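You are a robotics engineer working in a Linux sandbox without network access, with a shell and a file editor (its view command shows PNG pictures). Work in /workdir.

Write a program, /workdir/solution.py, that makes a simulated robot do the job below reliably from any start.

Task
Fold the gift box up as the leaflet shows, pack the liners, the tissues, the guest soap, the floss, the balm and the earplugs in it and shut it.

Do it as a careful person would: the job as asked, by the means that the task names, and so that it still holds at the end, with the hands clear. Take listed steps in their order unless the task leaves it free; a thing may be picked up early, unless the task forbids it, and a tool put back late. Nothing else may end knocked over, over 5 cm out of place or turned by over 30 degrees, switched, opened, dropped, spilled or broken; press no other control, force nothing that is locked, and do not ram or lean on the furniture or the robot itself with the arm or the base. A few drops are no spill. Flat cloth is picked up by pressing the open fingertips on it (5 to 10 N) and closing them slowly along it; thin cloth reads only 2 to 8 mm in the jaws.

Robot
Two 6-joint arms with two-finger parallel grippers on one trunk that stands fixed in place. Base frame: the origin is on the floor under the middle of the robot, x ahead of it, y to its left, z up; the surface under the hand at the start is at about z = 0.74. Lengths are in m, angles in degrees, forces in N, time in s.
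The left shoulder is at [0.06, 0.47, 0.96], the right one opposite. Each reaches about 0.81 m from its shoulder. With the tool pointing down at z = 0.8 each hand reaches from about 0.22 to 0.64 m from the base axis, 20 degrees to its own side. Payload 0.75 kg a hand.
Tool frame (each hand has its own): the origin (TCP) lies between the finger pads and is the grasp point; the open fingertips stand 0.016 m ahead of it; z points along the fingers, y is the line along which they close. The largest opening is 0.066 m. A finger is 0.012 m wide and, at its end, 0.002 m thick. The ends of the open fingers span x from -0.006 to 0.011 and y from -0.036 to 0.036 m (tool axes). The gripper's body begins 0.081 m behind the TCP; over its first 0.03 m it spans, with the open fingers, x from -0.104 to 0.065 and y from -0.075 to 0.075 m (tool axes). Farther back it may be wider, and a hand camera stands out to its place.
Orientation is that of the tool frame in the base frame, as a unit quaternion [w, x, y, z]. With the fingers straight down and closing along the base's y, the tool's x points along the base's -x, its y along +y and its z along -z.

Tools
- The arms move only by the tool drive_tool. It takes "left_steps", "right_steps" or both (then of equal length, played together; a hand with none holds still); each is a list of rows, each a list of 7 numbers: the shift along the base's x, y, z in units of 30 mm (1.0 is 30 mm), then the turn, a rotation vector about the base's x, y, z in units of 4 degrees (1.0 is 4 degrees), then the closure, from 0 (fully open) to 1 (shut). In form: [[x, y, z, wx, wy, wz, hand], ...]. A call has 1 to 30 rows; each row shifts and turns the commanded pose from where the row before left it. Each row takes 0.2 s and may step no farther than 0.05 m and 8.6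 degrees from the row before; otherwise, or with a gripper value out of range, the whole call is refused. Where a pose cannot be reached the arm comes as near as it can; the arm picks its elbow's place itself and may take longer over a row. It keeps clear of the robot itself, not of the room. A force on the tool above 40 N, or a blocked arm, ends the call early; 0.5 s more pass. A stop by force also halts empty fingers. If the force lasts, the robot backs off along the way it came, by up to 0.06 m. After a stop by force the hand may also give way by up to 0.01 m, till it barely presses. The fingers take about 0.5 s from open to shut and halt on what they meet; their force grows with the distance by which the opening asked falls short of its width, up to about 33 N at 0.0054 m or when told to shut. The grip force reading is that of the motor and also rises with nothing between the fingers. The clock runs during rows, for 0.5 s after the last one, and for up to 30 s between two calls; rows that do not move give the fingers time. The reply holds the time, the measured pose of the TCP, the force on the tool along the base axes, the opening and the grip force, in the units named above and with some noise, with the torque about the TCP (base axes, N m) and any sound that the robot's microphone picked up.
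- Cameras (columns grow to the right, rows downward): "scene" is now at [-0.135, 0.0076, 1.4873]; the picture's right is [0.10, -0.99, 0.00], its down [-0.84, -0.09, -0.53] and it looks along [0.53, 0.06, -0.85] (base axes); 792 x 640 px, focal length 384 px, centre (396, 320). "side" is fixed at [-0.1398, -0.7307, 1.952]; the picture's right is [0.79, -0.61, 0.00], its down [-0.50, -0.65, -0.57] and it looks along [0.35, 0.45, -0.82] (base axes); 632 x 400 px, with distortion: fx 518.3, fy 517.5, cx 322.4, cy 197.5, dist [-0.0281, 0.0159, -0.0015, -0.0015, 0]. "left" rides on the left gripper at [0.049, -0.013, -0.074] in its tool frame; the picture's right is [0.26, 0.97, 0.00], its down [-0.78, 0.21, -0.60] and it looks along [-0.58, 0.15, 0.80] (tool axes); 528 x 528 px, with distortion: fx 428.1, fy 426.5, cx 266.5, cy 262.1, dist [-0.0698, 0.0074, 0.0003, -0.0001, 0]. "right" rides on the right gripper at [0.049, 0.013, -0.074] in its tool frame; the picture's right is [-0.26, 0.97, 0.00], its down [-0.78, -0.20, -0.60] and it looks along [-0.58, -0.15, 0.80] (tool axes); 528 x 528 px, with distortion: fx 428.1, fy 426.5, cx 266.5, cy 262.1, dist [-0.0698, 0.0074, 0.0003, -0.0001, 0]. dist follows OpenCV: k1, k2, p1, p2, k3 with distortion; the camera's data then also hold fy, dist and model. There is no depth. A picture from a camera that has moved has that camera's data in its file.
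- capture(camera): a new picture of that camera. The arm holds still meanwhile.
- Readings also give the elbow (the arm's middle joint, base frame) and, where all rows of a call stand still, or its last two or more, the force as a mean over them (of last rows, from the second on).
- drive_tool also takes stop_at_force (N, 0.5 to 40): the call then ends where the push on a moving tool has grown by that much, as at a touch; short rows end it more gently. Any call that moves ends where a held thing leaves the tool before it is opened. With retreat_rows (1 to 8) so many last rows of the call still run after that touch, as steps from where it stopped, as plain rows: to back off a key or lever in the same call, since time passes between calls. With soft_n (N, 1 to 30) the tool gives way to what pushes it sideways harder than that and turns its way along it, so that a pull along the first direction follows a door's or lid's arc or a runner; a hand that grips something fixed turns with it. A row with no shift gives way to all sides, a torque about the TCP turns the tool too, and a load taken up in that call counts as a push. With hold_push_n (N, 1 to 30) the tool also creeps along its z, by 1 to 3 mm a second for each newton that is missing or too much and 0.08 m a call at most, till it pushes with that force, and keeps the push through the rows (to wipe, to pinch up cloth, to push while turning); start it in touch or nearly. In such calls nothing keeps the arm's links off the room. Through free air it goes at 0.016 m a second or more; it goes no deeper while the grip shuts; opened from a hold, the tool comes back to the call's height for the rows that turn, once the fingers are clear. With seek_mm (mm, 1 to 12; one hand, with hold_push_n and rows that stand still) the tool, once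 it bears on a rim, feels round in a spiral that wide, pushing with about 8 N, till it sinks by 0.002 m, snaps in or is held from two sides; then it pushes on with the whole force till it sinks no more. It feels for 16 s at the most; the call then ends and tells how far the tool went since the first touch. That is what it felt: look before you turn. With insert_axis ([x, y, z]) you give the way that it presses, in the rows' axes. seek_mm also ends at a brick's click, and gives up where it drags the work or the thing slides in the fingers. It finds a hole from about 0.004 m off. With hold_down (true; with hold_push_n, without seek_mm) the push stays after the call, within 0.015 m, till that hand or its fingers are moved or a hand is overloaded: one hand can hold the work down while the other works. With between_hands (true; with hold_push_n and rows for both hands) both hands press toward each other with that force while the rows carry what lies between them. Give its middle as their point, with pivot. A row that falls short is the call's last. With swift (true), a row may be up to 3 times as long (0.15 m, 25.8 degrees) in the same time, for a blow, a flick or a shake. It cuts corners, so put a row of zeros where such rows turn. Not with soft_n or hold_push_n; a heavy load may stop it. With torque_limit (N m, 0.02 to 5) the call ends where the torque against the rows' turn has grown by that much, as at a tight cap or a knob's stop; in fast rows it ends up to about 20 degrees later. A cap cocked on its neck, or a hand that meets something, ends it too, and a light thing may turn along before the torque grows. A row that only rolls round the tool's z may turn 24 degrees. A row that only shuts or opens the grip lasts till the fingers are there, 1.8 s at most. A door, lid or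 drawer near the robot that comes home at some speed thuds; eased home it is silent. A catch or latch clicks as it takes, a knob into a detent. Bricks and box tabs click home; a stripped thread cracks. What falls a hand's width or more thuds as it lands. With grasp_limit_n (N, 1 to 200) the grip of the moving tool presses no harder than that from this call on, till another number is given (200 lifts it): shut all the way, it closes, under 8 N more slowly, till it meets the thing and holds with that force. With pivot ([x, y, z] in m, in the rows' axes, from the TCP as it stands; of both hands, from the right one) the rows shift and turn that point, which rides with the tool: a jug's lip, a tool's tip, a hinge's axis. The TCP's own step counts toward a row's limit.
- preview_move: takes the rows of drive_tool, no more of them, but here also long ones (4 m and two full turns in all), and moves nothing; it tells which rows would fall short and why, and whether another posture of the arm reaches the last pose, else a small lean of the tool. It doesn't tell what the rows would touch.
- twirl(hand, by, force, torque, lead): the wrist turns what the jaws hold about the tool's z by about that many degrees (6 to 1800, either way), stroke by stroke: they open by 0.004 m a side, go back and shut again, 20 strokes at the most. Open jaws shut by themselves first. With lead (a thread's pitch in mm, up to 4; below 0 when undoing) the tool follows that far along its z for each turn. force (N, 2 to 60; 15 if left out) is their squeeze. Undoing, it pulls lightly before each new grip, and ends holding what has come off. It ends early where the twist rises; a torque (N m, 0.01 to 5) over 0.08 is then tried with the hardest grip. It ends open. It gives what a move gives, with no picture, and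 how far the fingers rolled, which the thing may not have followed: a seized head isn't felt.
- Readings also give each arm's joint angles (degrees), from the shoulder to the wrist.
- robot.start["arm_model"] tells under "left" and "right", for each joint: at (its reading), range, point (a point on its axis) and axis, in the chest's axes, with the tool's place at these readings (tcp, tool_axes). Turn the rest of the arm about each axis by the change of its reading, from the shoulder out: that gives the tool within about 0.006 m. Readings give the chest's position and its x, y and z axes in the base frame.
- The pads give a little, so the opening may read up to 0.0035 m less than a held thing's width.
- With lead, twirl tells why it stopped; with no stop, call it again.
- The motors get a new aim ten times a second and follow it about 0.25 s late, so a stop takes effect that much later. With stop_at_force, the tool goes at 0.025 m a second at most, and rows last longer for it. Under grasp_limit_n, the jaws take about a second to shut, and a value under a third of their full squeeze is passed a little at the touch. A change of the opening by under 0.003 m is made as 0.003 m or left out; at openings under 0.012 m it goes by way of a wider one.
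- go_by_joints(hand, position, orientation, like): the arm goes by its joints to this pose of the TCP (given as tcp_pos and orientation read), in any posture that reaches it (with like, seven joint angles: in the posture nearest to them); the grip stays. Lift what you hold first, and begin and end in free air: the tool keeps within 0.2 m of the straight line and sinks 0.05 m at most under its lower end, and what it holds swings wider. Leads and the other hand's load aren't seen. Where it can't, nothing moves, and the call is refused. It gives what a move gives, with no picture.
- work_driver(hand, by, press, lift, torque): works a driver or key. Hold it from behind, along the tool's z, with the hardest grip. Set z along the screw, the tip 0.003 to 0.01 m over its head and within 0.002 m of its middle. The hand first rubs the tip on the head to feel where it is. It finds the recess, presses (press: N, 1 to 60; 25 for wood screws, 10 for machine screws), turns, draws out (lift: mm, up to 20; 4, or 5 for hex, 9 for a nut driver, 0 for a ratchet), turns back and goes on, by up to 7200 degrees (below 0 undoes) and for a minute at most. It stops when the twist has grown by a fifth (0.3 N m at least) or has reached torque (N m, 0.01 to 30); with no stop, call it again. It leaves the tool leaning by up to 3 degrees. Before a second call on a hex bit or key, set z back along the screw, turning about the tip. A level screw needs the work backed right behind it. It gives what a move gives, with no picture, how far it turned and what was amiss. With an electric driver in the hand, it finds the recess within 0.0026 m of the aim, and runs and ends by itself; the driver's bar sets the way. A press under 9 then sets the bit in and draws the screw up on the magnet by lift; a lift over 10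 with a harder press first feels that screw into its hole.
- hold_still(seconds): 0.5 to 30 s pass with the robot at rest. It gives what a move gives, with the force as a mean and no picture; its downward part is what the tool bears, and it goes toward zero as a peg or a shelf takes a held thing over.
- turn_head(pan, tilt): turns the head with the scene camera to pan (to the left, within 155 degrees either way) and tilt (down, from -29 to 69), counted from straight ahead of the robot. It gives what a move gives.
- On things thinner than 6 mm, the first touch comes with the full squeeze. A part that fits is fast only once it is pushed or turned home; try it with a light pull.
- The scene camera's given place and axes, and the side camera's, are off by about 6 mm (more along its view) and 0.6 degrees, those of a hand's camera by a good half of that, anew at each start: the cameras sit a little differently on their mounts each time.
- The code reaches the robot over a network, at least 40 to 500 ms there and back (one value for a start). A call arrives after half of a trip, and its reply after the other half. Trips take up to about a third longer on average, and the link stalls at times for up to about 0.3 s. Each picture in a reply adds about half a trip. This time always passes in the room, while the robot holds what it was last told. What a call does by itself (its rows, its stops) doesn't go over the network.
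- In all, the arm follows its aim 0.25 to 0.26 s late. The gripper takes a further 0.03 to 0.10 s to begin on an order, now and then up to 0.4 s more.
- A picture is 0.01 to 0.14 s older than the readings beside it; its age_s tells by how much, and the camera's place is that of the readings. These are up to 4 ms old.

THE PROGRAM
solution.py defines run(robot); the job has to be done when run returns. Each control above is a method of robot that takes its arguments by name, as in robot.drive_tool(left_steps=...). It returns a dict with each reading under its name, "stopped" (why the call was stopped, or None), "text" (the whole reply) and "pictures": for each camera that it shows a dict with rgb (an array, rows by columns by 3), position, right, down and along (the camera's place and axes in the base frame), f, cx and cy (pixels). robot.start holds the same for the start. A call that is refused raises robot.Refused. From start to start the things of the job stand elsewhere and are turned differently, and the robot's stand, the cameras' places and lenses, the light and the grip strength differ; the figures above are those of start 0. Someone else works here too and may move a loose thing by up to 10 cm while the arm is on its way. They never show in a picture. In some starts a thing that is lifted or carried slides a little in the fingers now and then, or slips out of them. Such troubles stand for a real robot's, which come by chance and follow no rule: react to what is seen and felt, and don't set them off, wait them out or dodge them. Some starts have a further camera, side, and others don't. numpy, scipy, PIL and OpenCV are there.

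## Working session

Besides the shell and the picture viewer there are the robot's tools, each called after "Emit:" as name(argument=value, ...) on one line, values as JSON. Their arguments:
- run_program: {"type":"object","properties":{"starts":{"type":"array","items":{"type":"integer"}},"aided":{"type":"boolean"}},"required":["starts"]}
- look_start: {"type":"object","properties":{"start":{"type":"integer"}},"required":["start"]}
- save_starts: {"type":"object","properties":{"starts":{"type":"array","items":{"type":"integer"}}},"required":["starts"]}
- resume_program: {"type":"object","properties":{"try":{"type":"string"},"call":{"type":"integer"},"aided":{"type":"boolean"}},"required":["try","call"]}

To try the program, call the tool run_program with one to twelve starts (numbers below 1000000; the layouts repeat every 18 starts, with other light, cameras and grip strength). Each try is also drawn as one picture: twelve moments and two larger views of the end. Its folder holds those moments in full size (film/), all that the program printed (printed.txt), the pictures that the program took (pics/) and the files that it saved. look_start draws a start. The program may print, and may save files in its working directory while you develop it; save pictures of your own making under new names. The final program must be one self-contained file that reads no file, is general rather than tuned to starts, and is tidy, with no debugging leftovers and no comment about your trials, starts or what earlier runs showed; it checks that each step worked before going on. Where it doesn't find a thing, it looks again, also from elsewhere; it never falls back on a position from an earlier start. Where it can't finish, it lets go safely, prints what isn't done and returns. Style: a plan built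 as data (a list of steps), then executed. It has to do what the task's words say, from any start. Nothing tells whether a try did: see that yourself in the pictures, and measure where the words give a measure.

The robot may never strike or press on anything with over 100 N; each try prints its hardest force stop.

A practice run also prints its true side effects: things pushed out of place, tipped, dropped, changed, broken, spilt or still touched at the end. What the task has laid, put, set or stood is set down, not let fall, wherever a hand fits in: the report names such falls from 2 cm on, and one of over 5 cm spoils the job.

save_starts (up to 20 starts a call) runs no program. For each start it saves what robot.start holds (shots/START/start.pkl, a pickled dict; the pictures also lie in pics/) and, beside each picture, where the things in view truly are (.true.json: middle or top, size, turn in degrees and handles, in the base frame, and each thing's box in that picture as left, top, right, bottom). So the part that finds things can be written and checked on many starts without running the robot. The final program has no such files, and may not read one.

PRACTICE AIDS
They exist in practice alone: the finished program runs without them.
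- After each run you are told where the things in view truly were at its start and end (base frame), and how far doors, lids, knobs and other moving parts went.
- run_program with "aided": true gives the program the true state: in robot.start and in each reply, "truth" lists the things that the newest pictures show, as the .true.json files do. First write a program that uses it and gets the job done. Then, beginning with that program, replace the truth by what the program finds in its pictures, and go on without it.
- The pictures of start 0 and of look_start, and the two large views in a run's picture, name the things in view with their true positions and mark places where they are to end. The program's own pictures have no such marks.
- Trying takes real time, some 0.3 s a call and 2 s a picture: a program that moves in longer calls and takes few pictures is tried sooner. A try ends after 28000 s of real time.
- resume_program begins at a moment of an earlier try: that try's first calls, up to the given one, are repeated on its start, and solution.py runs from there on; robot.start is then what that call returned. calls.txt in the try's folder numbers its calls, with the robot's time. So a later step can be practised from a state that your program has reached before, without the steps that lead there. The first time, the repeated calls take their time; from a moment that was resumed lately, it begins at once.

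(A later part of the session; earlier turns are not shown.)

```bash
cd /workdir && cat src/f_job.py src/x_dev.py exp.py
```

```text
# ------------------------------------------------------------------ folding

SIDE_WIDTH, INNER_WIDTH = 50.5 * MM, 49 * MM
SIGN = {1: '+', -1: '-'}
CLEAR = TABLE + 0.11        # a TCP this high passes over the walls


class Job:
    """The hands' work on the box."""

    def __init__(self, body, box):
        self.body, self.box, self.left, self.right = body, box, body.left, body.right

    def move(self, ways, **options):
        self.body.move(ways, **options)

    def other(self, arm):
        return self.left if arm is self.right else self.right

    @staticmethod
    def pressing(arm, aim, force, height=CLEAR):
        """The way down to an aim at which the fingers press."""
        return arm.way_to(aim, height) + [(aim.shifted(UP * 0.01), 0.02), (aim, 0.004), aim.shifted(-UP * MM).pushing(-UP * force)]

    @staticmethod
    def lifting(arm, height=CLEAR):
        aim = arm.aim.pushing((0, 0, 0))
        return [(aim.shifted(UP * 0.01), 0.005), aim.shifted(UP * max(0.011, height - aim.pose.p[2]))]

    def stand_off(self, *arms, height=CLEAR):
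        """Lifts hands off and takes them to their own sides."""
        self.move({arm: self.lifting(arm, height) for arm in arms})
        self.move({arm: arm.way_to(Aim(Pose((0.33, -0.12 + arm.side * 0.36, height + 0.04), DOWN), 0.04), height) for arm in arms})

    def hold(self, arm, spots, way, boxes=(), force=18):
        """Presses the box down at one of the spots, out of the way that the other hand will go."""
        card = np.vstack([box.raised_points() for box in (self.box, *boxes)])
        aim = holding_aim(arm, [(self.box.pose([x * MM, y * MM, CARD]), gap * MM) for x, y, gap in spots], way, card)
        self.move({arm: self.pressing(arm, aim, force)})

    def against(self, worker, way, share=0.7, **options):
        """Moves one hand while the other, which holds the box, pushes against it."""
        holder = self.other(worker)
        rest = holder.aim.pushing(holder.aim.push * UP)
        counter = [rest.pushing(rest.push - share * aim_of(leg).push * [1, 1, 0]) for leg in way]
        self.move({worker: way, holder: counter}, **options)

    def drag(self, goal, spots):
        """Slides the box over the table under the hands."""
        axes = {arm: reaching_axes(arm, max(goal(spot), self.box.pose(spot), key=lambda p: np.linalg.norm(p - arm.shoulder)), 12)
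                for arm, spot in spots.items()}
        self.move({arm: self.pressing(arm, fingertip_at(self.box.pose(spot), axes[arm]), 8) for arm, spot in spots.items()})
        ways = {arm: [] for arm in spots}
        for share in (0.1, 0.4, 0.7, 1.0):
            for arm, spot in spots.items():
                drag = 3 * unit(goal(spot) - self.box.pose(spot))
                ways[arm].append(fingertip_at(self.box.pose.toward(goal, share)(spot) - UP * MM, axes[arm], push=drag - 8 * UP))
        self.move(ways, step=0.01)
        self.box = Box(goal, self.box.folds)
        self.stand_off(*spots)

    def slide(self, arm, goal):
        """Slides the box under the hand that holds it."""
        motion = goal @ self.box.pose.inverse()
        push = arm.aim.push * UP * 0.6
        self.move({arm: [arm.aim.pushing(push), Aim(motion @ arm.aim.pose, arm.aim.gap, push + 3 * unit(goal.p - self.box.pose.p))]}, step=0.01)
        self.move({arm: [arm.aim.pushing(push / 0.6)]})
        self.box = Box(goal, self.box.folds)

    def ear_way(self, end, s, peak=145):
        """Takes an ear's far end between the fingers, low down, and turns it well past square."""
        arm, name = self.right, end + ' ear' + SIGN[s]
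        crease, first = Crease(self.box, name, s * 0.111), self.box.folds[name]
        sense = np.sign(crease.axis @ UP)

        def at(angle, limits, back=0.0, force=0.0):
            skew = np.clip(angle - np.interp(angle, [60, 140], [0, 22]), *limits) - angle
            R = hand_axes(-sense * crease.tangent(angle + skew) * [1, 1, 0])
            point = crease.outside(angle, 0.046) - (back + abs(np.sin(np.radians(skew))) * TIP_WIDTH / 2) * crease.tangent(angle)
            return fingertip_at(point, R, sense, 0.013 + 2 * back + 0.0002 * max(skew, 0), force * crease.tangent(angle))

        choices = [limits for cut in range(0, 55, 3) for limits in ((cut - 3, 180), (-10, 125 - cut))]
        limits = next((limits for limits in choices if arm.follows([at(first, limits, 9 * MM)] + [at(angle, limits) for angle in span(first, peak, 10)])), None)
        if limits is None:
            raise Trouble('an ear is out of reach')
        start, last = at(first, limits, 9 * MM), at(65, limits, 9 * MM)
        return ([start.shifted(crease.axis * sense * 0.045), (start, 0.012)]
                + [at(angle, limits, force=np.interp(angle, [0, 140], [0.5, 2])) for angle in span(first, peak, 6.4)] + [at(peak, limits, force=2)] * 4
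                + [at(angle, limits) for angle in span(peak, 85, 10)] + [last, last.shifted(UP * 0.07)])

    def work(self, arm, way, height=CLEAR):
        self.move({arm: arm.way_to(aim_of(way[0]), height)})
        self.against(arm, way)

    def across(self, crease):
        """The box's axis that runs across a crease, and which finger is the outer one when they close along it."""
        closing = self.box.pose.R @ np.round(np.abs(self.box.pose.R.T @ crease.out))
        return closing, np.sign(closing @ crease.out)

    def pry_ways(self, name, width, along, peak, push, lift, roll=0.2):
        """The ways to press a finger's pad against a flat panel's edge, and to flick the panel up by it."""
        crease = Crease(self.box, name, along)
        closing, finger = self.across(crease)

        def at(angle, beyond=0.0, radial=0.0, down=0.0):
            force = -radial * crease.radial(angle) + min(angle / 25, 1) * lift * crease.tangent(angle) - down * UP
            return fingertip_at(crease.outside(angle, width + beyond), hand_axes(closing, crease.out * (3 - roll * angle)), finger, 0.055, force)

        touch = [at(0, 6 * MM).shifted(UP * 0.03), (at(0, 6 * MM).shifted(UP * 0.01), 0.02), (at(0, 6 * MM, down=4), 0.004),
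                 (at(0, 0, 3, 4), 0.003), at(0, 0, push, 4)]
        flick = ([at(0, 0, push, 4)] * 2 + [at(angle, 0, push) for angle in span(0, peak, np.degrees(7 * MM / width))]
                 + [at(peak, 0, push), at(peak * 0.83, 0, push), at(peak * 0.67, 0, push / 2), at(peak * 0.55, 0, 1), at(peak * 0.42, 10 * MM)])
        return touch, flick + [flick[-1].shifted(UP * 0.04)]

    def pry(self, arm, name, touch, flick):
        out = Crease(self.box, name).out
        self.work(arm, touch)
        miss = out * (out @ (arm.pose.p - arm.aim.pose.p))
        self.against(arm, [aim.shifted(miss) for aim in flick])

    def side_way(self, s, peak=147):
        """Takes a side by its raised edge and bends it over as far as it goes, so that it springs back to upright."""
        name = 'side' + SIGN[s]
        crease, first = Crease(self.box, name, -0.01), self.box.folds[name]

        def at(angle, share=1.0):
            R = hand_axes(self.box.pose.R[:, 0], crease.out * np.interp(angle, [40, 90], [2, 12]))
            if angle < 80:
                point = crease.outside(angle, SIDE_WIDTH) - 11 * MM * UP
                point[2] = max(point[2], TABLE + MM)
            else:
                point = crease.outside(angle, SIDE_WIDTH - 10 * MM)
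            force = np.interp(angle, [0, 90], [2, 4.5]) * crease.tangent(angle) - np.interp(angle, [30, 70], [4, 0]) * crease.radial(angle)
            return fingertip_at(point, R, s, np.interp(angle, [70, 125], [0.055, 0.02]), force * share)

        start, last = at(first, 0).shifted(crease.out * 0.012), at(70, 0)
        return ([start.shifted(UP * 0.04), (start, 0.01), (at(first), 0.004)] + [at(angle) for angle in span(first, peak, 7)]
                + [at(peak, share=4)] * 12 + [at(peak)] + [at(angle, 0) for angle in span(peak, 70, 9)] + [last.shifted(UP * 0.05)])

    def side_grip(self, arm, s, along=0.0, lean=0.0):
        """The aim, with open fingers, at which they would close on an upright side."""
        upright = self.box.changed({'side' + SIGN[s]: 90})
        R = hand_axes(self.box.pose.R[:, 0] * -arm.side, self.box.pose.R[:, 1] * arm.side * lean)
        return fingertip_at(upright.frames()['side' + SIGN[s]]([s * 0.126, along, CARD / 2]), R, gap=0.04)

    def straighten_way(self, arm, s):
        """Pinches a side, which leaves it as upright as its crease will stay."""
        grip = self.side_grip(arm, s)
        return [grip.shifted(UP * 0.05), (grip, 0.015)] + [grip.opened(0)] * 6 + [grip] * 3 + [grip.shifted(UP * 0.05)]

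    def front_state(self, front, rolled):
        inner = np.interp(rolled, [0, 60, 130, 180], [0, 58, 115, 90])
        return self.box.changed({'front': front, 'rim': rolled - inner, 'inner': inner})

    def tilt_ways(self, arm, name, s, along, peak=72, lean=45):
        """Takes a side by its top and tips the floor up about the crease of a wall that the other hand keeps flat.
        The first way ends where the crease is slack again, the second lays the box down."""
        crease = Crease(self.box, name)
        R = hand_axes(self.box.pose.R[:, 0] * -arm.side, -crease.out * lean)
        upright = self.box.changed({'side' + SIGN[s]: 88})
        grip = fingertip_at(upright.frames()['side' + SIGN[s]]([s * 0.126, along, CARD / 2]), R, gap=0.04)

        def at(angle, force=0.0):
            return Aim(about(crease.origin, crease.axis, -angle) @ grip.pose, 0.0, force * (turn(crease.axis, -angle) @ UP))

        rest = 0.5 * peak
        return ([grip.shifted(UP * 0.05), (grip, 0.015)] + [at(0)] * 4 + [at(angle, min(angle / 10, 2)) for angle in span(0, peak, 5)]
                + [at(peak, 2)] * 6 + [at(angle) for angle in span(peak, rest, 6)],
                [at(angle) for angle in span(rest, 0, 5)] + [grip] * 3 + [grip.shifted(UP * 0.07)])

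    def curl_way(self, slope=146, low=22):
        """Grips the inner wall and rolls it over while keeping the front wall low, so that the top stays curled."""
        first, rolled = self.box.folds['front'], self.box.folds['rim'] + self.box.folds['inner']
        forward = self.box.pose.R[:, 1]

        def at(front, slope, gap=0.0, back=0.0, force=0.0):
            state = self.front_state(front, max(slope - front, 0))
            point = state.frames()['inner']([-0.015, 0.158 + back, CARD / 2])
            R = hand_axes(forward, forward * min(90 - slope, 28))
            return Aim(Pose(point - R @ (FINGERTIP * [1, 0, 1]), R), gap, -UP * force)

        start, rest = first + rolled, (first - 12, first + 58)
        rolling = [at(np.interp(s, [start, 100, slope], [first, first - 8, low]), s, force=np.interp(s, [start, 100], [0, 3])) for s in span(start, slope, 6.4)]
        return ([at(first, start, 0.064).shifted(UP * 0.04), (at(first, start, 0.064), 0.015)] + rolling[:1] * 4 + rolling + rolling[-1:] * 5
                + [at(*rest)] * 2 + [at(*rest, 0.04)] * 3 + [at(*rest, 0.04, 0.05)])

    def lock_way(self):
        """Leans the curled inner wall over with one finger, stands the front wall up with the other, presses the
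        inner wall down over the ears, and squeezes the two walls together."""
        first, rolled = self.box.folds['front'], self.box.folds['rim'] + self.box.folds['inner']
        forward, across = self.box.pose.R[:, 1], self.box.pose.R[:, 0]

        def at(front, rolled, radius, wider, force):
            state, slope = self.front_state(front, rolled), front + rolled
            crease, inner = Crease(state, 'inner'), state.folds['inner']
            point = crease.outside(inner, radius * MM)
            lean = np.interp(slope, [147, 185, 230, 270], [50, 17, 6, 0])
            R = hand_axes(forward, forward * lean - across * np.interp(lean, [0, 25], [20, 8]))
            corners = np.array([Crease(state, 'front').outside(front, HEIGHT), crease.outside(inner, 0)])
            gap = np.clip(((corners - point) @ R[:, 1]).max() + wider * MM, 0, OPENING)
            return fingertip_at(point, R, -1, gap, force * crease.tangent(inner))

        keys = np.array([[first, rolled, 38, 25, 0], [52, 94, 40, 12, 1.5], [58, 90, 41, 0, 1], [82, 76, 41, 0, 1],
                         [85, 102, 38, 0, 5], [87, 140, 35, 0, 5], [90, 180, 33, 0, 4]])
        way = [at(*(a + share * (b - a))) for a, b in zip(keys, keys[1:]) for share in span(0, 1, 1 / 6)[1:]]
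        start = at(*keys[0]).shifted(forward * 0.012)
        return [start.shifted(UP * 0.03), (start, 0.015)] + way + [way[-1].opened(0)] * 5

# ---- development harness
import pickle, os, time, sys
np.set_printoptions(precision=1, suppress=True, linewidth=200)
_log = None
def log(*a):
    global _log
    _log = _log or open('log.txt', 'w')
    print(*a, file=_log, flush=True)

class Counting:
    def __init__(self, robot, n=0):
        self.robot, self.n, self.start, self.Refused, self.truth = robot, n, robot.start, robot.Refused, None
    def __getattr__(self, name):
        def call(**k):
            r = getattr(self.robot, name)(**k); self.n += 1
            if 'truth' in r: self.truth = r['truth']
            return r
        return call

def save(body, name, **more):
    S = dict(n=body.robot.n, arms={k: dict(a.__dict__) for k, a in body.arms.items()}, **more)
    def plain(o):
        if isinstance(o, Pose): return ('Pose', o.p, o.R)
        if isinstance(o, Aim): return ('Aim', plain(o.pose), o.gap, o.push)
        if isinstance(o, Box): return ('Box', plain(o.pose), o.folds)
        if isinstance(o, dict): return {k: plain(v) for k, v in o.items()}
        return o
    pickle.dump(plain(S), open(name + '.pkl', 'wb')); log('saved', name, 'at call', body.robot.n)

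def unplain(o):
    if isinstance(o, tuple) and len(o) and isinstance(o[0], str) and o[0] == 'Pose': return Pose(o[1], o[2])
    if isinstance(o, tuple) and len(o) and isinstance(o[0], str) and o[0] == 'Box': return Box(unplain(o[1]), o[2])
    if isinstance(o, tuple) and len(o) and isinstance(o[0], str) and o[0] == 'Aim': return Aim(unplain(o[1]), o[2], o[3])
    if isinstance(o, dict): return {k: unplain(v) for k, v in o.items()}
    return o

def restore(robot, path):
    S = unplain(pickle.load(open('/workdir/runs/' + path + '.pkl', 'rb')))
    body = Body.__new__(Body); body.robot = Counting(robot, S['n'])
    body.arms = {k: Arm(k) for k in S['arms']}; body.left, body.right = body.arms['left'], body.arms['right']
    for k, a in body.arms.items(): a.__dict__.update(S['arms'][k]); a.aim = a.aim if isinstance(a.aim, Aim) else Aim(a.aim, OPENING)
    return body, S

SHORT = {'front wall': 'front', 'wall top': 'rim', 'inner wall': 'inner', 'back wall': 'back', 'lid': 'lid', 'lid flap': 'flap'}
for _w, _s in (('left', '+'), ('right', '-')):
    SHORT.update({_w + ' side': 'side' + _s, _w + ' front ear': 'front ear' + _s, _w + ' back ear': 'back ear' + _s, _w + ' lid wing': 'wing' + _s})

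def true_state(body):
    T = {t['name']: t for t in body.robot.truth or []}
    folds = {SHORT[n[9:]]: t['now'] for n, t in T.items() if 'now' in t}
    return T.get('gift box'), folds

def peek(body, tag='', cams=('scene',)):
    folds = {}; b = None
    for c in cams:
        body.robot.capture(camera=c); bb, f = true_state(body); folds.update(f); b = bb or b
    log(tag, 'call', body.robot.n, 'box', b and (b['centre'], b['yaw'], b['tilt']), {k: v for k, v in folds.items() if abs(v) > 0.5})
    return folds

def look(body, arm):
    p = Picture(body.robot.capture(camera=arm.name)['pictures'][arm.name]); p.arm = arm
    p.joints = arm.refined(arm.joints, p.given @ arm.drawn_mount.inverse()); p.pose = arm.true_pose(p.joints) @ arm.mount()
    return p

def dev_calibrate(body, count=7):
    blank, _ = search_blank(Picture(body.robot.start['pictures']['scene']))
    parks = {a: Pose((0.33, 0.42 * a.side, 1.02), DOWN) for a in body.arms.values()}
    for a in parks: body.send_to(a, parks[a])
    rng = np.random.default_rng(1); views = []; fing = {}; arms = list(body.arms.values())
    for arm in (body.right, body.left):
        k = 0
        while k < count:
            R = from_vector(np.r_[rng.uniform(-40, 40, 2), 0]) @ rot_z(rng.uniform(-90, 90) - arm.side * 30) @ DOWN
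            cam = Pose((0, 0, 0), R) @ arm.mount()
            if cam.R[2, 2] > -0.65: continue
            tgt = blank([rng.uniform(-.07, .07), rng.uniform(0.05, 0.13), 0])
            pose = Pose(tgt - cam.R[:, 2] * (rng.uniform(0.2, 0.33) if k > 1 else .34) - cam.p, R); q = arm.joints_for(pose); p = pose.p
            if not arm.reaches(pose) or q[2] < 35 or not 25 < q[4] < 112 or abs(q[3]) > 70 or abs(q[5]) > 130 or p[2] < .83 or not .28 < p[0] < .47 or not .27 < (p - .2 * R[:, 2])[0] < .5: continue
            body.move({arm: [Aim(pose, OPENING)] * 3}); pic = look(body, arm)
            m, miss = match_flat(pic, blank, (60, 45, 30, 20, 12, 6, 3, 2) if k < 2 else (25, 12, 6, 3, 2))
            log(arm.name, 'servo', (arm.pose.p - pose.p) / MM, 'miss', miss)
            if miss < .4: views.append((pic, m)); k += 1; blank, ms = calibrate(arms, views, blank, fing)
        pics = [v[0] for v in views if v[0].arm is arm]; fing[arm] = (pics[0], match_fingers(arm, pics))
        body.move({arm: [Aim(parks[arm], OPENING)]})
    blank, ms = calibrate(arms, views, blank, fing); log(np.array(ms) * 10, blank.p / MM, yaw_of(blank)); log(body.left.errors, body.right.errors)
    return blank


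def tip(arm, finger=0):
    return arm.pose([FINGERTIP[0], finger * arm.gap / 2, FINGERTIP[2]])

def true_box(body, box, cams=('scene',), tag=''):
    T = {}
    for c in cams:
        body.robot.capture(camera=c); T.update({t['name']: t for t in body.robot.truth})
    folds = {SHORT[n[9:]]: t['now'] for n, t in T.items() if 'now' in t}
    new = box.changed(folds); b = T.get('gift box')
    if b:
        pts = [(SHORT[n[9:]], np.array(t['centre'])) for n, t in T.items() if 'now' in t]
        fr = Box(Pose(), new.folds).frames()
        def mid(n): o = PANELS[n][3]; return fr[n]((o.min(0) + o.max(0)) / 2)
        pts = [(mid(n), c) for n, c in pts if n in ('front', 'back', 'lid', 'flap', 'side+', 'side-', 'rim')] + [(np.zeros(3), np.array(b['centre']))] * 2
        y0 = wrap(b['yaw'] + 180)
        x = least_squares(lambda v: np.r_[np.concatenate([(on_table(*v)(m) - c)[:2] / MM for m, c in pts]), v[2] - y0], [*b['centre'][:2], y0], loss='soft_l1').x
        new.pose = on_table(*x)
    log(tag, 'call', body.robot.n, 'box', new.pose.p[:2] / MM, round(yaw_of(new.pose), 1), 'tilt', b and b['tilt'], {k: v for k, v in folds.items() if abs(v) > 0.5})
    return new

def clearance(a, b):
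    A, B = hand_points(a), hand_points(b)
    return round(cKDTree(A).query(B)[0].min() / MM), round(deck_clearance(np.vstack([A, B])) / MM)

class DevJob(Job):
    cams = ('scene',)
    def move(self, ways, **o):
        n = max(len(w) for w in ways.values()); cs = []
        for i in range(n):
            g = lambda arm: (lambda a: a[0] if isinstance(a, tuple) else a)(ways[arm][min(i, len(ways[arm]) - 1)]) if arm in ways else arm.aim
            cs.append(clearance(g(self.left), g(self.right)))
        cs = np.array(cs)
        if cs.min() < 12: log('   CLOSE hands/deck', cs.min(0), 'at', cs.argmin(0), 'of', n)
        for arm, w in ways.items():
            bad = [i for i, a in enumerate(w) if not arm.reaches((a[0] if isinstance(a, tuple) else a).pose)]
            if bad: log('   UNREACHABLE', arm.name, bad)
        self.body.move(ways, **o)
    def note(self, tag, cams=None):
        L, R = self.left, self.right
        log('  ', tag, 't', round(self.body.reply['clock']), 'L', (L.pose.p - L.aim.pose.p) / MM, L.force, round(L.gap / MM), 'R', (R.pose.p - R.aim.pose.p) / MM, R.force, round(R.gap / MM),
            [l for l in self.body.reply['text'].splitlines() if 'sound' in l.lower() or 'click' in l.lower()])
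        return true_box(self.body, self.box, cams or self.cams, '     ')
    def see(self, tag='', cams=None):
        self.box = true_box(self.body, self.box, cams or self.cams, tag)
    def save(self, name): save(self.body, name, box=self.box)
def resume(robot, path):
    body, S = restore(robot, path); return DevJob(body, S['box'])
def run(robot):
    j=resume(robot,'038_start16/sides'); L,R=j.left,j.right
    j.cams=('scene',); j.box=j.box.changed({'side-':60,'front ear+':-10})
    j.hold(R,[(0,-20,60)],[L.aim]); j.slide(R,on_table(.385,-.222,0)); j.stand_off(R); j.see('B')
    j.hold(L,[(40,102,60),(55,158,60)],j.side_way(-1)); j.work(R,j.side_way(-1)); j.see('side'); j.stand_off(L,R)
    j.hold(R,[(0,-20,60)],[L.aim]); j.slide(R,on_table(.36,-.22,0)); j.stand_off(R); j.see('E'); j.save('sides')
    for s in (1,-1):
        j.hold(L,[(-s*20,55,60),(-s*30,102,60)],j.ear_way('back',s)); j.work(R,j.ear_way('back',s)); j.see('ear'); j.stand_off(L,R)
    for s in (1,-1):
        j.hold(L,[(-s*55,158,60),(-s*72,165,35)],j.ear_way('front',s)); j.work(R,j.ear_way('front',s)); j.see('ear'); j.stand_off(L,R)
    j.see('all'); j.save('ears')
    a,b=j.tilt_ways(R,'front',1,-.01); cr=Crease(j.box,'front')
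    boxes=[Box(about(cr.origin,cr.axis,-t)@j.box.pose,{**j.box.folds,'front':t}) for t in (25,50,72)]
    j.hold(L,[(0,106,24)],a,boxes); j.work(R,a); j.stand_off(L); j.move({R:b}); j.see('tilt',('scene','right'))
    w=j.curl_way(); j.move({R:R.way_to(aim_of(w[0]),TABLE+.11)}); j.move({R:w}); j.see('curl',('scene','right')); j.save('curl')
```

```bash
cd /workdir && cat src/d_sight.py show.py off.py t23.py t24.py lg; ls runs | tail -20; ls runs/040_start16; cat runs/040_start16/log.txt
```

```text
# ------------------------------------------------------------------- sight

class Picture:
    """A camera's picture with its lens and its pose."""

    def __init__(self, data):
        self.rgb = np.asarray(data['rgb'])[..., :3].astype(np.float32)
        self.height, self.width = self.rgb.shape[:2]
        self.focal = np.array([data['f'], data.get('fy', data['f'])], float)
        self.centre = np.array([data['cx'], data['cy']], float)
        self.dist = np.array(data.get('dist', np.zeros(5)), float)
        axes = np.transpose([data['right'], data['down'], data['along']])
        self.given = self.pose = Pose(data['position'], Rotation.from_matrix(axes).as_matrix())
        self.arm = self.joints = None
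        soft = gaussian_filter(self.rgb, (0.6, 0.6, 0))
        self.bright = soft.max(2)
        self.red = 300 * (soft[..., 0] - soft[..., 1]) / (soft.sum(2) + 60)

    def project(self, points, pose=None):
        pose = pose or self.pose
        q = (np.asarray(points) - pose.p) @ pose.R
        depth = np.maximum(q[..., 2], 1e-3)
        x, y = np.clip(q[..., 0] / depth, -1.6, 1.6), np.clip(q[..., 1] / depth, -1.6, 1.6)
        k1, k2, p1, p2, k3 = self.dist
        r2 = x * x + y * y
        scale = 1 + r2 * (k1 + r2 * (k2 + r2 * k3))
        bent = np.stack([x * scale + 2 * p1 * x * y + p2 * (r2 + 2 * x * x),
                         y * scale + p1 * (r2 + 2 * y * y) + 2 * p2 * x * y], -1)
        return bent * self.focal + self.centre

    def on_plane(self, pixels, height):
        """Where the pixels' rays meet a level plane."""
        matrix = np.array([[self.focal[0], 0, self.centre[0]], [0, self.focal[1], self.centre[1]], [0, 0, 1]])
        flat = cv2.undistortPoints(np.asarray(pixels, float).reshape(-1, 1, 2), matrix, self.dist).reshape(-1, 2)
        rays = np.c_[flat, np.ones(len(flat))] @ self.pose.R.T
        return self.pose.p + rays * ((height - self.pose.p[2]) / np.minimum(rays[:, 2:], -1e-3))

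    def shows(self, pixels, margin=3):
        return np.all((pixels > margin) & (pixels < [self.width - 1 - margin, self.height - 1 - margin]), -1)

    def card_masks(self):
        """Pixels of the card's colour, and dark ones (the robot), behind which anything may be."""
        level = np.percentile(self.bright, 85)
        dark = cv2.morphologyEx((self.bright < 0.42 * level).astype(np.uint8), cv2.MORPH_OPEN, np.ones((5, 5)))
        red, green, blue = np.moveaxis(gaussian_filter(self.rgb, (1, 1, 0)), 2, 0)
        card = (self.red > 9) & (blue - green > -0.55 * (red - green)) & (dark == 0)
        return card, dark > 0


def sample(image, pixels, order=1):
    return map_coordinates(image, [pixels[..., 1], pixels[..., 0]], order=order, mode='nearest')


def find_steps(image, pixels, normals, reach, blind=None):
    """The steepest fall of an image along each normal: where it is and how steep."""
    offsets = np.arange(-reach - 1, reach + 1.01, 0.25)
    probes = pixels[:, None] + normals[:, None] * offsets[None, :, None]
    values = sample(image, probes)
    fall = values[:, :-4] - values[:, 4:]
    if blind is not None:
        fall = fall * (sample(blind, probes[:, 2:-2], 0) == 0)
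    best, peak = fall.argmax(1), fall.max(1)
    near = np.abs(np.arange(fall.shape[1]) - best[:, None]) < 8
    weight = np.clip(fall - 0.6 * peak[:, None], 0, None) * near
    shift = weight @ offsets[2:-2] / (weight.sum(1) + 1e-9)
    return pixels + normals * shift[:, None], peak


def search_blank(picture):
    """The flat blank's pose by trying its outline at every turn and place on the table, and the match."""
    cell = 4 * MM
    xs, ys = np.arange(-0.15, 1.0, cell), np.arange(-0.95, 0.7, cell)
    grid = np.stack([*np.meshgrid(xs, ys), np.full((len(ys), len(xs)), TABLE)], -1)
    pixels = picture.project(grid)
    card, dark = picture.card_masks()
    evidence = sample(np.where(card, 1.0, np.where(dark, 0.0, -1.0)), pixels) * picture.shows(pixels)
    mask, corner = flat_mask(cell, 0.025)
    shape = mask - 0.5 * (cv2.dilate(mask, np.ones((11, 11), np.uint8)) - mask)
    half, best = 92, (-np.inf, None)
    for yaw in np.arange(-180, 180, 3.0):
        R = rot_z(yaw)[:2, :2]
        template = cv2.warpAffine(shape.astype(np.float32), np.c_[R, R @ corner / cell + half], (2 * half + 1,) * 2)
        scores = cv2.matchTemplate(evidence.astype(np.float32), template, cv2.TM_CCORR)
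        _, score, _, (column, row) = cv2.minMaxLoc(scores)
        if score > best[0]:
            best = (score, on_table(xs[column + half], ys[row + half], yaw))
    return best[1], best[0] / mask.sum()


def match_flat(picture, blank, reaches):
    """Fits the camera's pose to the flat blank's edges. Gives the matches and their typical miss in pixels."""
    points, normals = FLAT_EDGES
    start = blank.inverse() @ picture.pose
    blind = cv2.dilate(picture.card_masks()[1].astype(np.uint8), np.ones((7, 7), np.uint8))
    change = np.zeros(6)

    def camera(v):
        return Pose(start.p + v[3:] * MM, from_vector(v[:3]) @ start.R)

    for reach in reaches:
        pixels = picture.project(points, camera(change))
        across = unit(picture.project(points + 1e-4 * normals, camera(change)) - pixels)
        found, peak = find_steps(picture.red, pixels, across, reach, blind)
        good = picture.shows(pixels, 5) & (peak > 3.5)
        if good.sum() < 25:
            return None, np.inf
        matches = points[good], found[good], across[good]

        def misses(v):
            return np.r_[edge_misses(picture, camera(v), matches), v[:3] * reach * 0.04, v[3:] * reach * 0.012]

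        change = least_squares(misses, change, loss='cauchy', f_scale=max(0.3, reach / 5), max_nfev=15).x
    return matches, np.median(np.abs(edge_misses(picture, camera(change), matches)))


def edge_misses(picture, camera, matches):
    points, found, across = matches
    return np.sum((picture.project(points, camera) - found) * across, 1)


def finger_edges():
    """Points on the open fingers' outline as a hand's camera sees it, with the outline's direction."""
    points, directions = [], []
    for s in (1, -1):
        far, near = np.array([-2.16, s * 33.14, 16.6]), np.array([7.36, s * 33.1, 16.4])
        outer = np.array([7.36, s * 36.96, 16.4])
        far_edge, outer_edge = np.array([-0.371, s * 0.105, -1]), np.array([0.201, s * 0.433, -1])
        points += [far + far_edge * t for t in np.linspace(3, 30, 10)]
        points += [far + (near - far) * t for t in np.linspace(0.15, 0.85, 8)]
        points += [outer + outer_edge * t for t in np.linspace(3, 14, 8)]
        directions += [s * far_edge] * 10 + [s * (far - near)] * 8 + [-s * outer_edge] * 8
    return np.array(points) * MM, unit(directions) * MM


def match_fingers(arm, pictures):
    """Finds the open fingers, the only thing that is dark in all of a hand's pictures."""
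    picture, brightest = pictures[0], np.max([p.bright for p in pictures], 0)
    points, directions = finger_edges()
    darkness = -np.minimum(brightest, 0.6 * np.percentile(brightest, 70))
    errors = arm.errors.copy()

    def outline(errors):
        pixels = picture.project(points, arm.mount(errors))
        along = unit(picture.project(points + 0.1 * directions, arm.mount(errors)) - pixels)
        return pixels, np.c_[-along[:, 1], along[:, 0]]

    shifts = np.stack(np.meshgrid(*[np.arange(-12, 12.1, 1.0)] * 3), -1).reshape(-1, 3)
    errors[9:12] = 0
    across = outline(errors)[1]
    tried = picture.project(points[None] - shifts[:, None] * MM, arm.mount(errors))
    errors[9:12] = shifts[np.argmax((sample(darkness, tried - 4 * across) - sample(darkness, tried + 4 * across)).sum(1))]
    for reach in (7, 4, 3):
        pixels, across = outline(errors)
        found, peak = find_steps(darkness, pixels, across, reach)
        good = picture.shows(pixels) & (peak > 10)
        matches = points[good], found[good], across[good]

        def misses(shift):
            return np.r_[edge_misses(picture, arm.mount(np.r_[errors[:9], shift]), matches), 0.05 * shift]

        errors[9:12] = least_squares(misses, errors[9:12], loss='cauchy', f_scale=max(0.5, reach / 4)).x
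    return matches


ERROR_SPREAD = np.array([1.2, 0.7, 0.8, 3.5, 2.0, 2.5, 0.25, 0.25, 0.25, 4.0, 4.0, 4.0, 3.0, 3.0, 2.0, 0.3, 0.3])


def calibrate(arms, views, blank, fingers):
    """Fits the arms' errors and the blank's pose to all matched hand pictures. Gives the pose and the misses."""
    first = np.array([blank.p[0] / MM, blank.p[1] / MM, yaw_of(blank)])
    bent = [picture.joints + FLEX * picture.arm.loads(picture.joints) for picture, _ in views]

    def view_misses(x):
        back = on_table(x[0] * MM, x[1] * MM, x[2]).inverse()
        errors = dict(zip(arms, x[3:].reshape(len(arms), -1)))
        ends = {arm: (back @ arm.base(errors[arm]), arm.mount(errors[arm])) for arm in arms}
        for (picture, matches), q in zip(views, bent):
            base, mount = ends[picture.arm]
            yield edge_misses(picture, base @ picture.arm.forward(q + errors[picture.arm][:6]) @ mount, matches)

    def misses(x):
        parts = [miss * min(1.0, np.sqrt(40 / len(miss))) for miss in view_misses(x)] + [(x[:3] - first) / [30, 30, 6]]
        for arm, errors in zip(arms, x[3:].reshape(len(arms), -1)):
            parts.append(errors / ERROR_SPREAD)
            if arm in fingers:
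                picture, matches = fingers[arm]
                parts.append(0.7 * edge_misses(picture, arm.mount(errors), matches))
        return np.concatenate(parts)

    x = least_squares(misses, np.r_[first, np.concatenate([arm.errors for arm in arms])], loss='soft_l1', max_nfev=20).x
    for arm, errors in zip(arms, x[3:].reshape(len(arms), -1)):
        arm.errors = errors
    return on_table(x[0] * MM, x[1] * MM, x[2]), [np.median(np.abs(miss)) for miss in view_misses(x)]

import sys,glob,cv2,numpy as np,os
# show.py pattern cols scale [first last]  -> v/a.png from the newest run (or RUN=...)
d=os.environ.get('RUN') or sorted(glob.glob('/workdir/runs/*'),key=os.path.getmtime)[-1]
F=sorted(f for p in sys.argv[1].split(',') for f in glob.glob(f'{d}/pics/*{p}*.png') if '/000_' not in f); cols=int(sys.argv[2]); sc=float(sys.argv[3])
if len(sys.argv)>4: F=eval('F['+sys.argv[4]+']') if ':' in sys.argv[4] else [F[int(i)] for i in sys.argv[4].split(',')]
ims=[]
for f in F:
    im=cv2.imread(f)
    if 'left' in f or 'right' in f: im=cv2.rotate(im,cv2.ROTATE_180)
    elif 'scene' in f:
        c=eval(os.environ.get('CROP','(330,130,680,480)')); im=im[c[1]:c[3],c[0]:c[2]]
    im=cv2.resize(im,(int(528*sc),int(528*sc)),interpolation=cv2.INTER_AREA if im.shape[0]>528*sc else cv2.INTER_CUBIC); cv2.putText(im,os.path.basename(f)[:-4],(3,14),0,.5,(0,255,255),1); ims.append(im)
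while len(ims)%cols: ims.append(ims[0]*0)
cv2.imwrite('/workdir/v/a.png',np.vstack([np.hstack(ims[i:i+cols]) for i in range(0,len(ims),cols)]))
# offline harness
exec(''.join(open(f).read() for f in sorted(__import__('glob').glob('/workdir/src/[a-x]_*.py'))))
class FakeBody:
    def __init__(s):
        s.left,s.right=Arm('left'),Arm('right'); s.arms={'left':s.left,'right':s.right}
def ojob(x,y,yaw=0,folds={}): return Job(FakeBody(),Box(on_table(x,y,yaw),folds))
def report(tag,j,holder,spots,way,boxes=()):
    t=time.time(); card=np.vstack([b.raised_points() for b in (j.box,*boxes)]); w=j.other(holder)
    try: a=holding_aim(holder,[(j.box.pose([x*MM,y*MM,CARD]),g*MM) for x,y,g in spots],way,card)
    except Trouble as e: print(tag,e); return
    c=np.array([clearance(a,aim_of(l)) for l in way]); z=-a.pose.R[:,2]
    print(tag,'spot',j.box.pose.inverse()(a.pose([FINGERTIP[0],0,FINGERTIP[2]]))[:2]/MM,'lean %.0f az %.0f'%(np.degrees(np.arccos(z[2])),np.degrees(np.arctan2(z[1],z[0]))),'flip',np.sign(a.pose.R[:,0]@(z*[1,1,0])),'hands/deck',c.min(0),'card',round(cKDTree(card).query(hand_points(a))[0].min()/MM) if len(card) else 0,'unreach',[i for i,l in enumerate(way) if not w.reaches(aim_of(l).pose)],len(way),'%.1fs'%(time.time()-t))
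exec(open('off.py').read())
F={'side+':75,'side-':75,'front ear+':76,'front ear-':76,'back ear+':72,'back ear-':72}
def show(j,arm,way):
    for l in way:
        a=aim_of(l); P=hand_points(a); z=-(j.box.pose.R.T@a.pose.R[:,2])
        print(j.box.pose.inverse()(a.pose([[FINGERTIP[0],s*a.gap/2,FINGERTIP[2]] for s in (-1,1)]))[:,1:].ravel()/MM, round(a.gap/MM),'lean %.0f'%np.degrees(np.arctan2(z[1],z[2])),'low',round((P[:len(GRIPPER_POINTS),2].min()-TABLE)/MM),'deck',round(deck_clearance(P)/MM), arm.reaches(a.pose), arm.joints_for(a.pose))
if __name__=='__main__':
    j=ojob(.354,-.215,4,F); t,f=j.pry_ways('front',.1058,-.02,36,5,1.2,0.); show(j,j.left,t+f); report('pry',j,j.right,[(0,-20,60)],t+f)
    j=ojob(.354,-.215,4,{**F,'front':12}); w=j.raise_front_way(); show(j,j.left,w[::3]); report('raise',j,j.right,[(0,-20,60),(0,-45,50)],w)
    j=ojob(.354,-.215,4,{**F,'front':45,'rim':2}); w=j.curl_way(); show(j,j.right,w)
    j=ojob(.335,-.13,0,{**F,'front':38,'rim':62,'inner':10}); w=j.lock_way(); show(j,j.left,w); report('lock',j,j.right,[(0,-45,50),(0,-55,35)],w)
exec(open('t23.py').read().split("if __name__")[0])
for x in (.353,.38):
    j=ojob(x,-.221,0,{'side+':87,'side-':60}); w=j.side_way(-1); report('side',j,j.left,[(40,102,60),(55,158,60)],w)
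#!/bin/bash
cat $(ls -dt /workdir/runs/* | head -1)/log.txt
026_start16
027_start16
028_start16
029_start16
030_start16
031_start16
032_start16
033_start16
034_start16
035_start16
036_start16
037_start16
038_start16
039_start0
039_start1
039_start2
039_start3
039_start4
039_start5
040_start16
calls.txt
film
film.png
log.txt
pics
printed.txt
sides.pkl
solution.py
B call 211 box [ 383.8 -220.7] -0.2 tilt 0 {'back ear-': -0.9, 'back ear+': -10.5}
side call 216 box [ 384.3 -221.9] -0.2 tilt 0 {'front ear+': -10.3, 'side-': 86.2, 'back ear-': -11.7, 'side+': 87.0, 'front ear-': -11.6}
E call 224 box [ 358.  -216.7] 0.6 tilt 0 {'back ear-': -11.7, 'back ear+': -10.5}
saved sides at call 224
ear call 229 box [ 359. -219.] 0.5 tilt 0 {'back ear+': 77.1, 'front ear-': -11.6, 'side+': 78.9, 'side-': 85.9}
ear call 236 box [ 356.8 -213. ] 0.6 tilt 0 {'back ear-': 66.6, 'front ear+': -10.3, 'side+': 78.9, 'side-': 82.5}
```

View /workdir/start0/pics/000_scene.png

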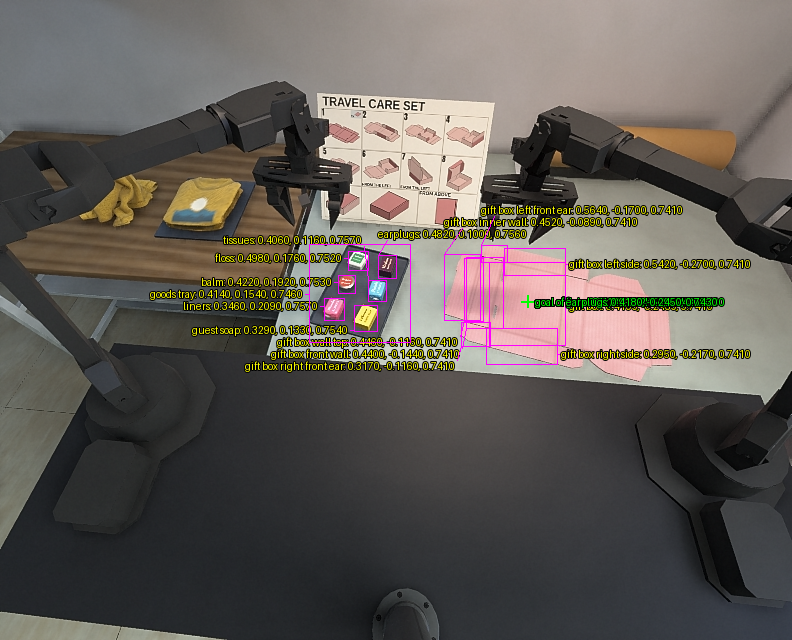

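```bash
cd /workdir && tail -5 runs/040_start16/calls.txt | cut -c1-400; cat runs/040_start16/printed.txt | tail -5 | cut -c1-600; grep -l "stopped" runs/*/printed.txt | head; grep -h "stopped" runs/*/printed.txt runs/*/log.txt | cut -c1-260 | sort | uniq -c | sort -rn | head -20
```

```text
238 697.7 s drive_tool
239 704.1 s drive_tool
240 707.9 s drive_tool
241 715.3 s drive_tool
242 716.2 s drive_tool
    self.body.move(ways, **o)
    ~~~~~~~~~~~~~~^^^^^^^^^^^
  File "solution.py", line 330, in move
    raise Trouble('an arm was stopped: ' + str(reply['stopped'] or short[0]))
<run_path>.Trouble: an arm was stopped: stopped in row 1 (right hand): the held thing left the tool; the commanded pose is now the measured one
runs/002_start0/printed.txt
runs/003_start6/printed.txt
runs/004_start16/printed.txt
runs/026_start16/printed.txt
runs/027_start16/printed.txt
runs/028_start16/printed.txt
runs/032_start16/printed.txt
runs/040_start16/printed.txt
      5     raise Trouble('an arm was stopped: ' + str(reply['stopped'] or short[0]))
      2 dict_keys(['stopped', 'text', 'clock', 'left_tcp_pos', 'left_orientation', 'left_wrist_force', 'left_moment', 'left_finger_gap', 'left_grasp_force', 'left_joint angles', 'left_elbow', 'right_tcp_pos', 'right_orientation', 'right_wrist_force', 'right_moment', '
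      1 stopped in row 6 (right hand): the force on the tool changed by as much as was asked; the commanded pose now lies on the row's line, as far along as the tool got
      1 right [ 0.3637 -0.0293  0.87  ] [ 0.0838 -0.0937  0.0364] stopped in row 9 (right hand): the force on the tool passed its limit at 40 N (the readings are from after the stop); the commanded pose is now the measured one [ 37.9667  46.0231  71.2278  55.3083  77.
      1 dict_keys(['stopped', 'text', 'taken', 'truth', 'pictures'])
      1 <run_path>.Trouble: an arm was stopped: stopped in row 16 (left hand): the arm was blocked (hand on the other arm); the commanded pose is now the measured one
      1 <run_path>.Trouble: an arm was stopped: stopped in row 1 (right hand): the held thing left the tool; the commanded pose is now the measured one
      1 <run_path>.Trouble: an arm was stopped: right hand out of reach, approached as far as the arm can: row 12 (row 12: the arm would meet the other arm; short by 0.019 m and 1.0 degrees)
      1 <run_path>.Trouble: an arm was stopped: right hand out of reach, approached as far as the arm can: row 11 (row 11: the arm would meet the robot's body; short by 0.006 m and 0.0 degrees)
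      1 <run_path>.Trouble: an arm was stopped: left hand out of reach, approached as far as the arm can: row 2 (row 2: the arm would meet the other arm; short by 0.006 m and 0.0 degrees)
```

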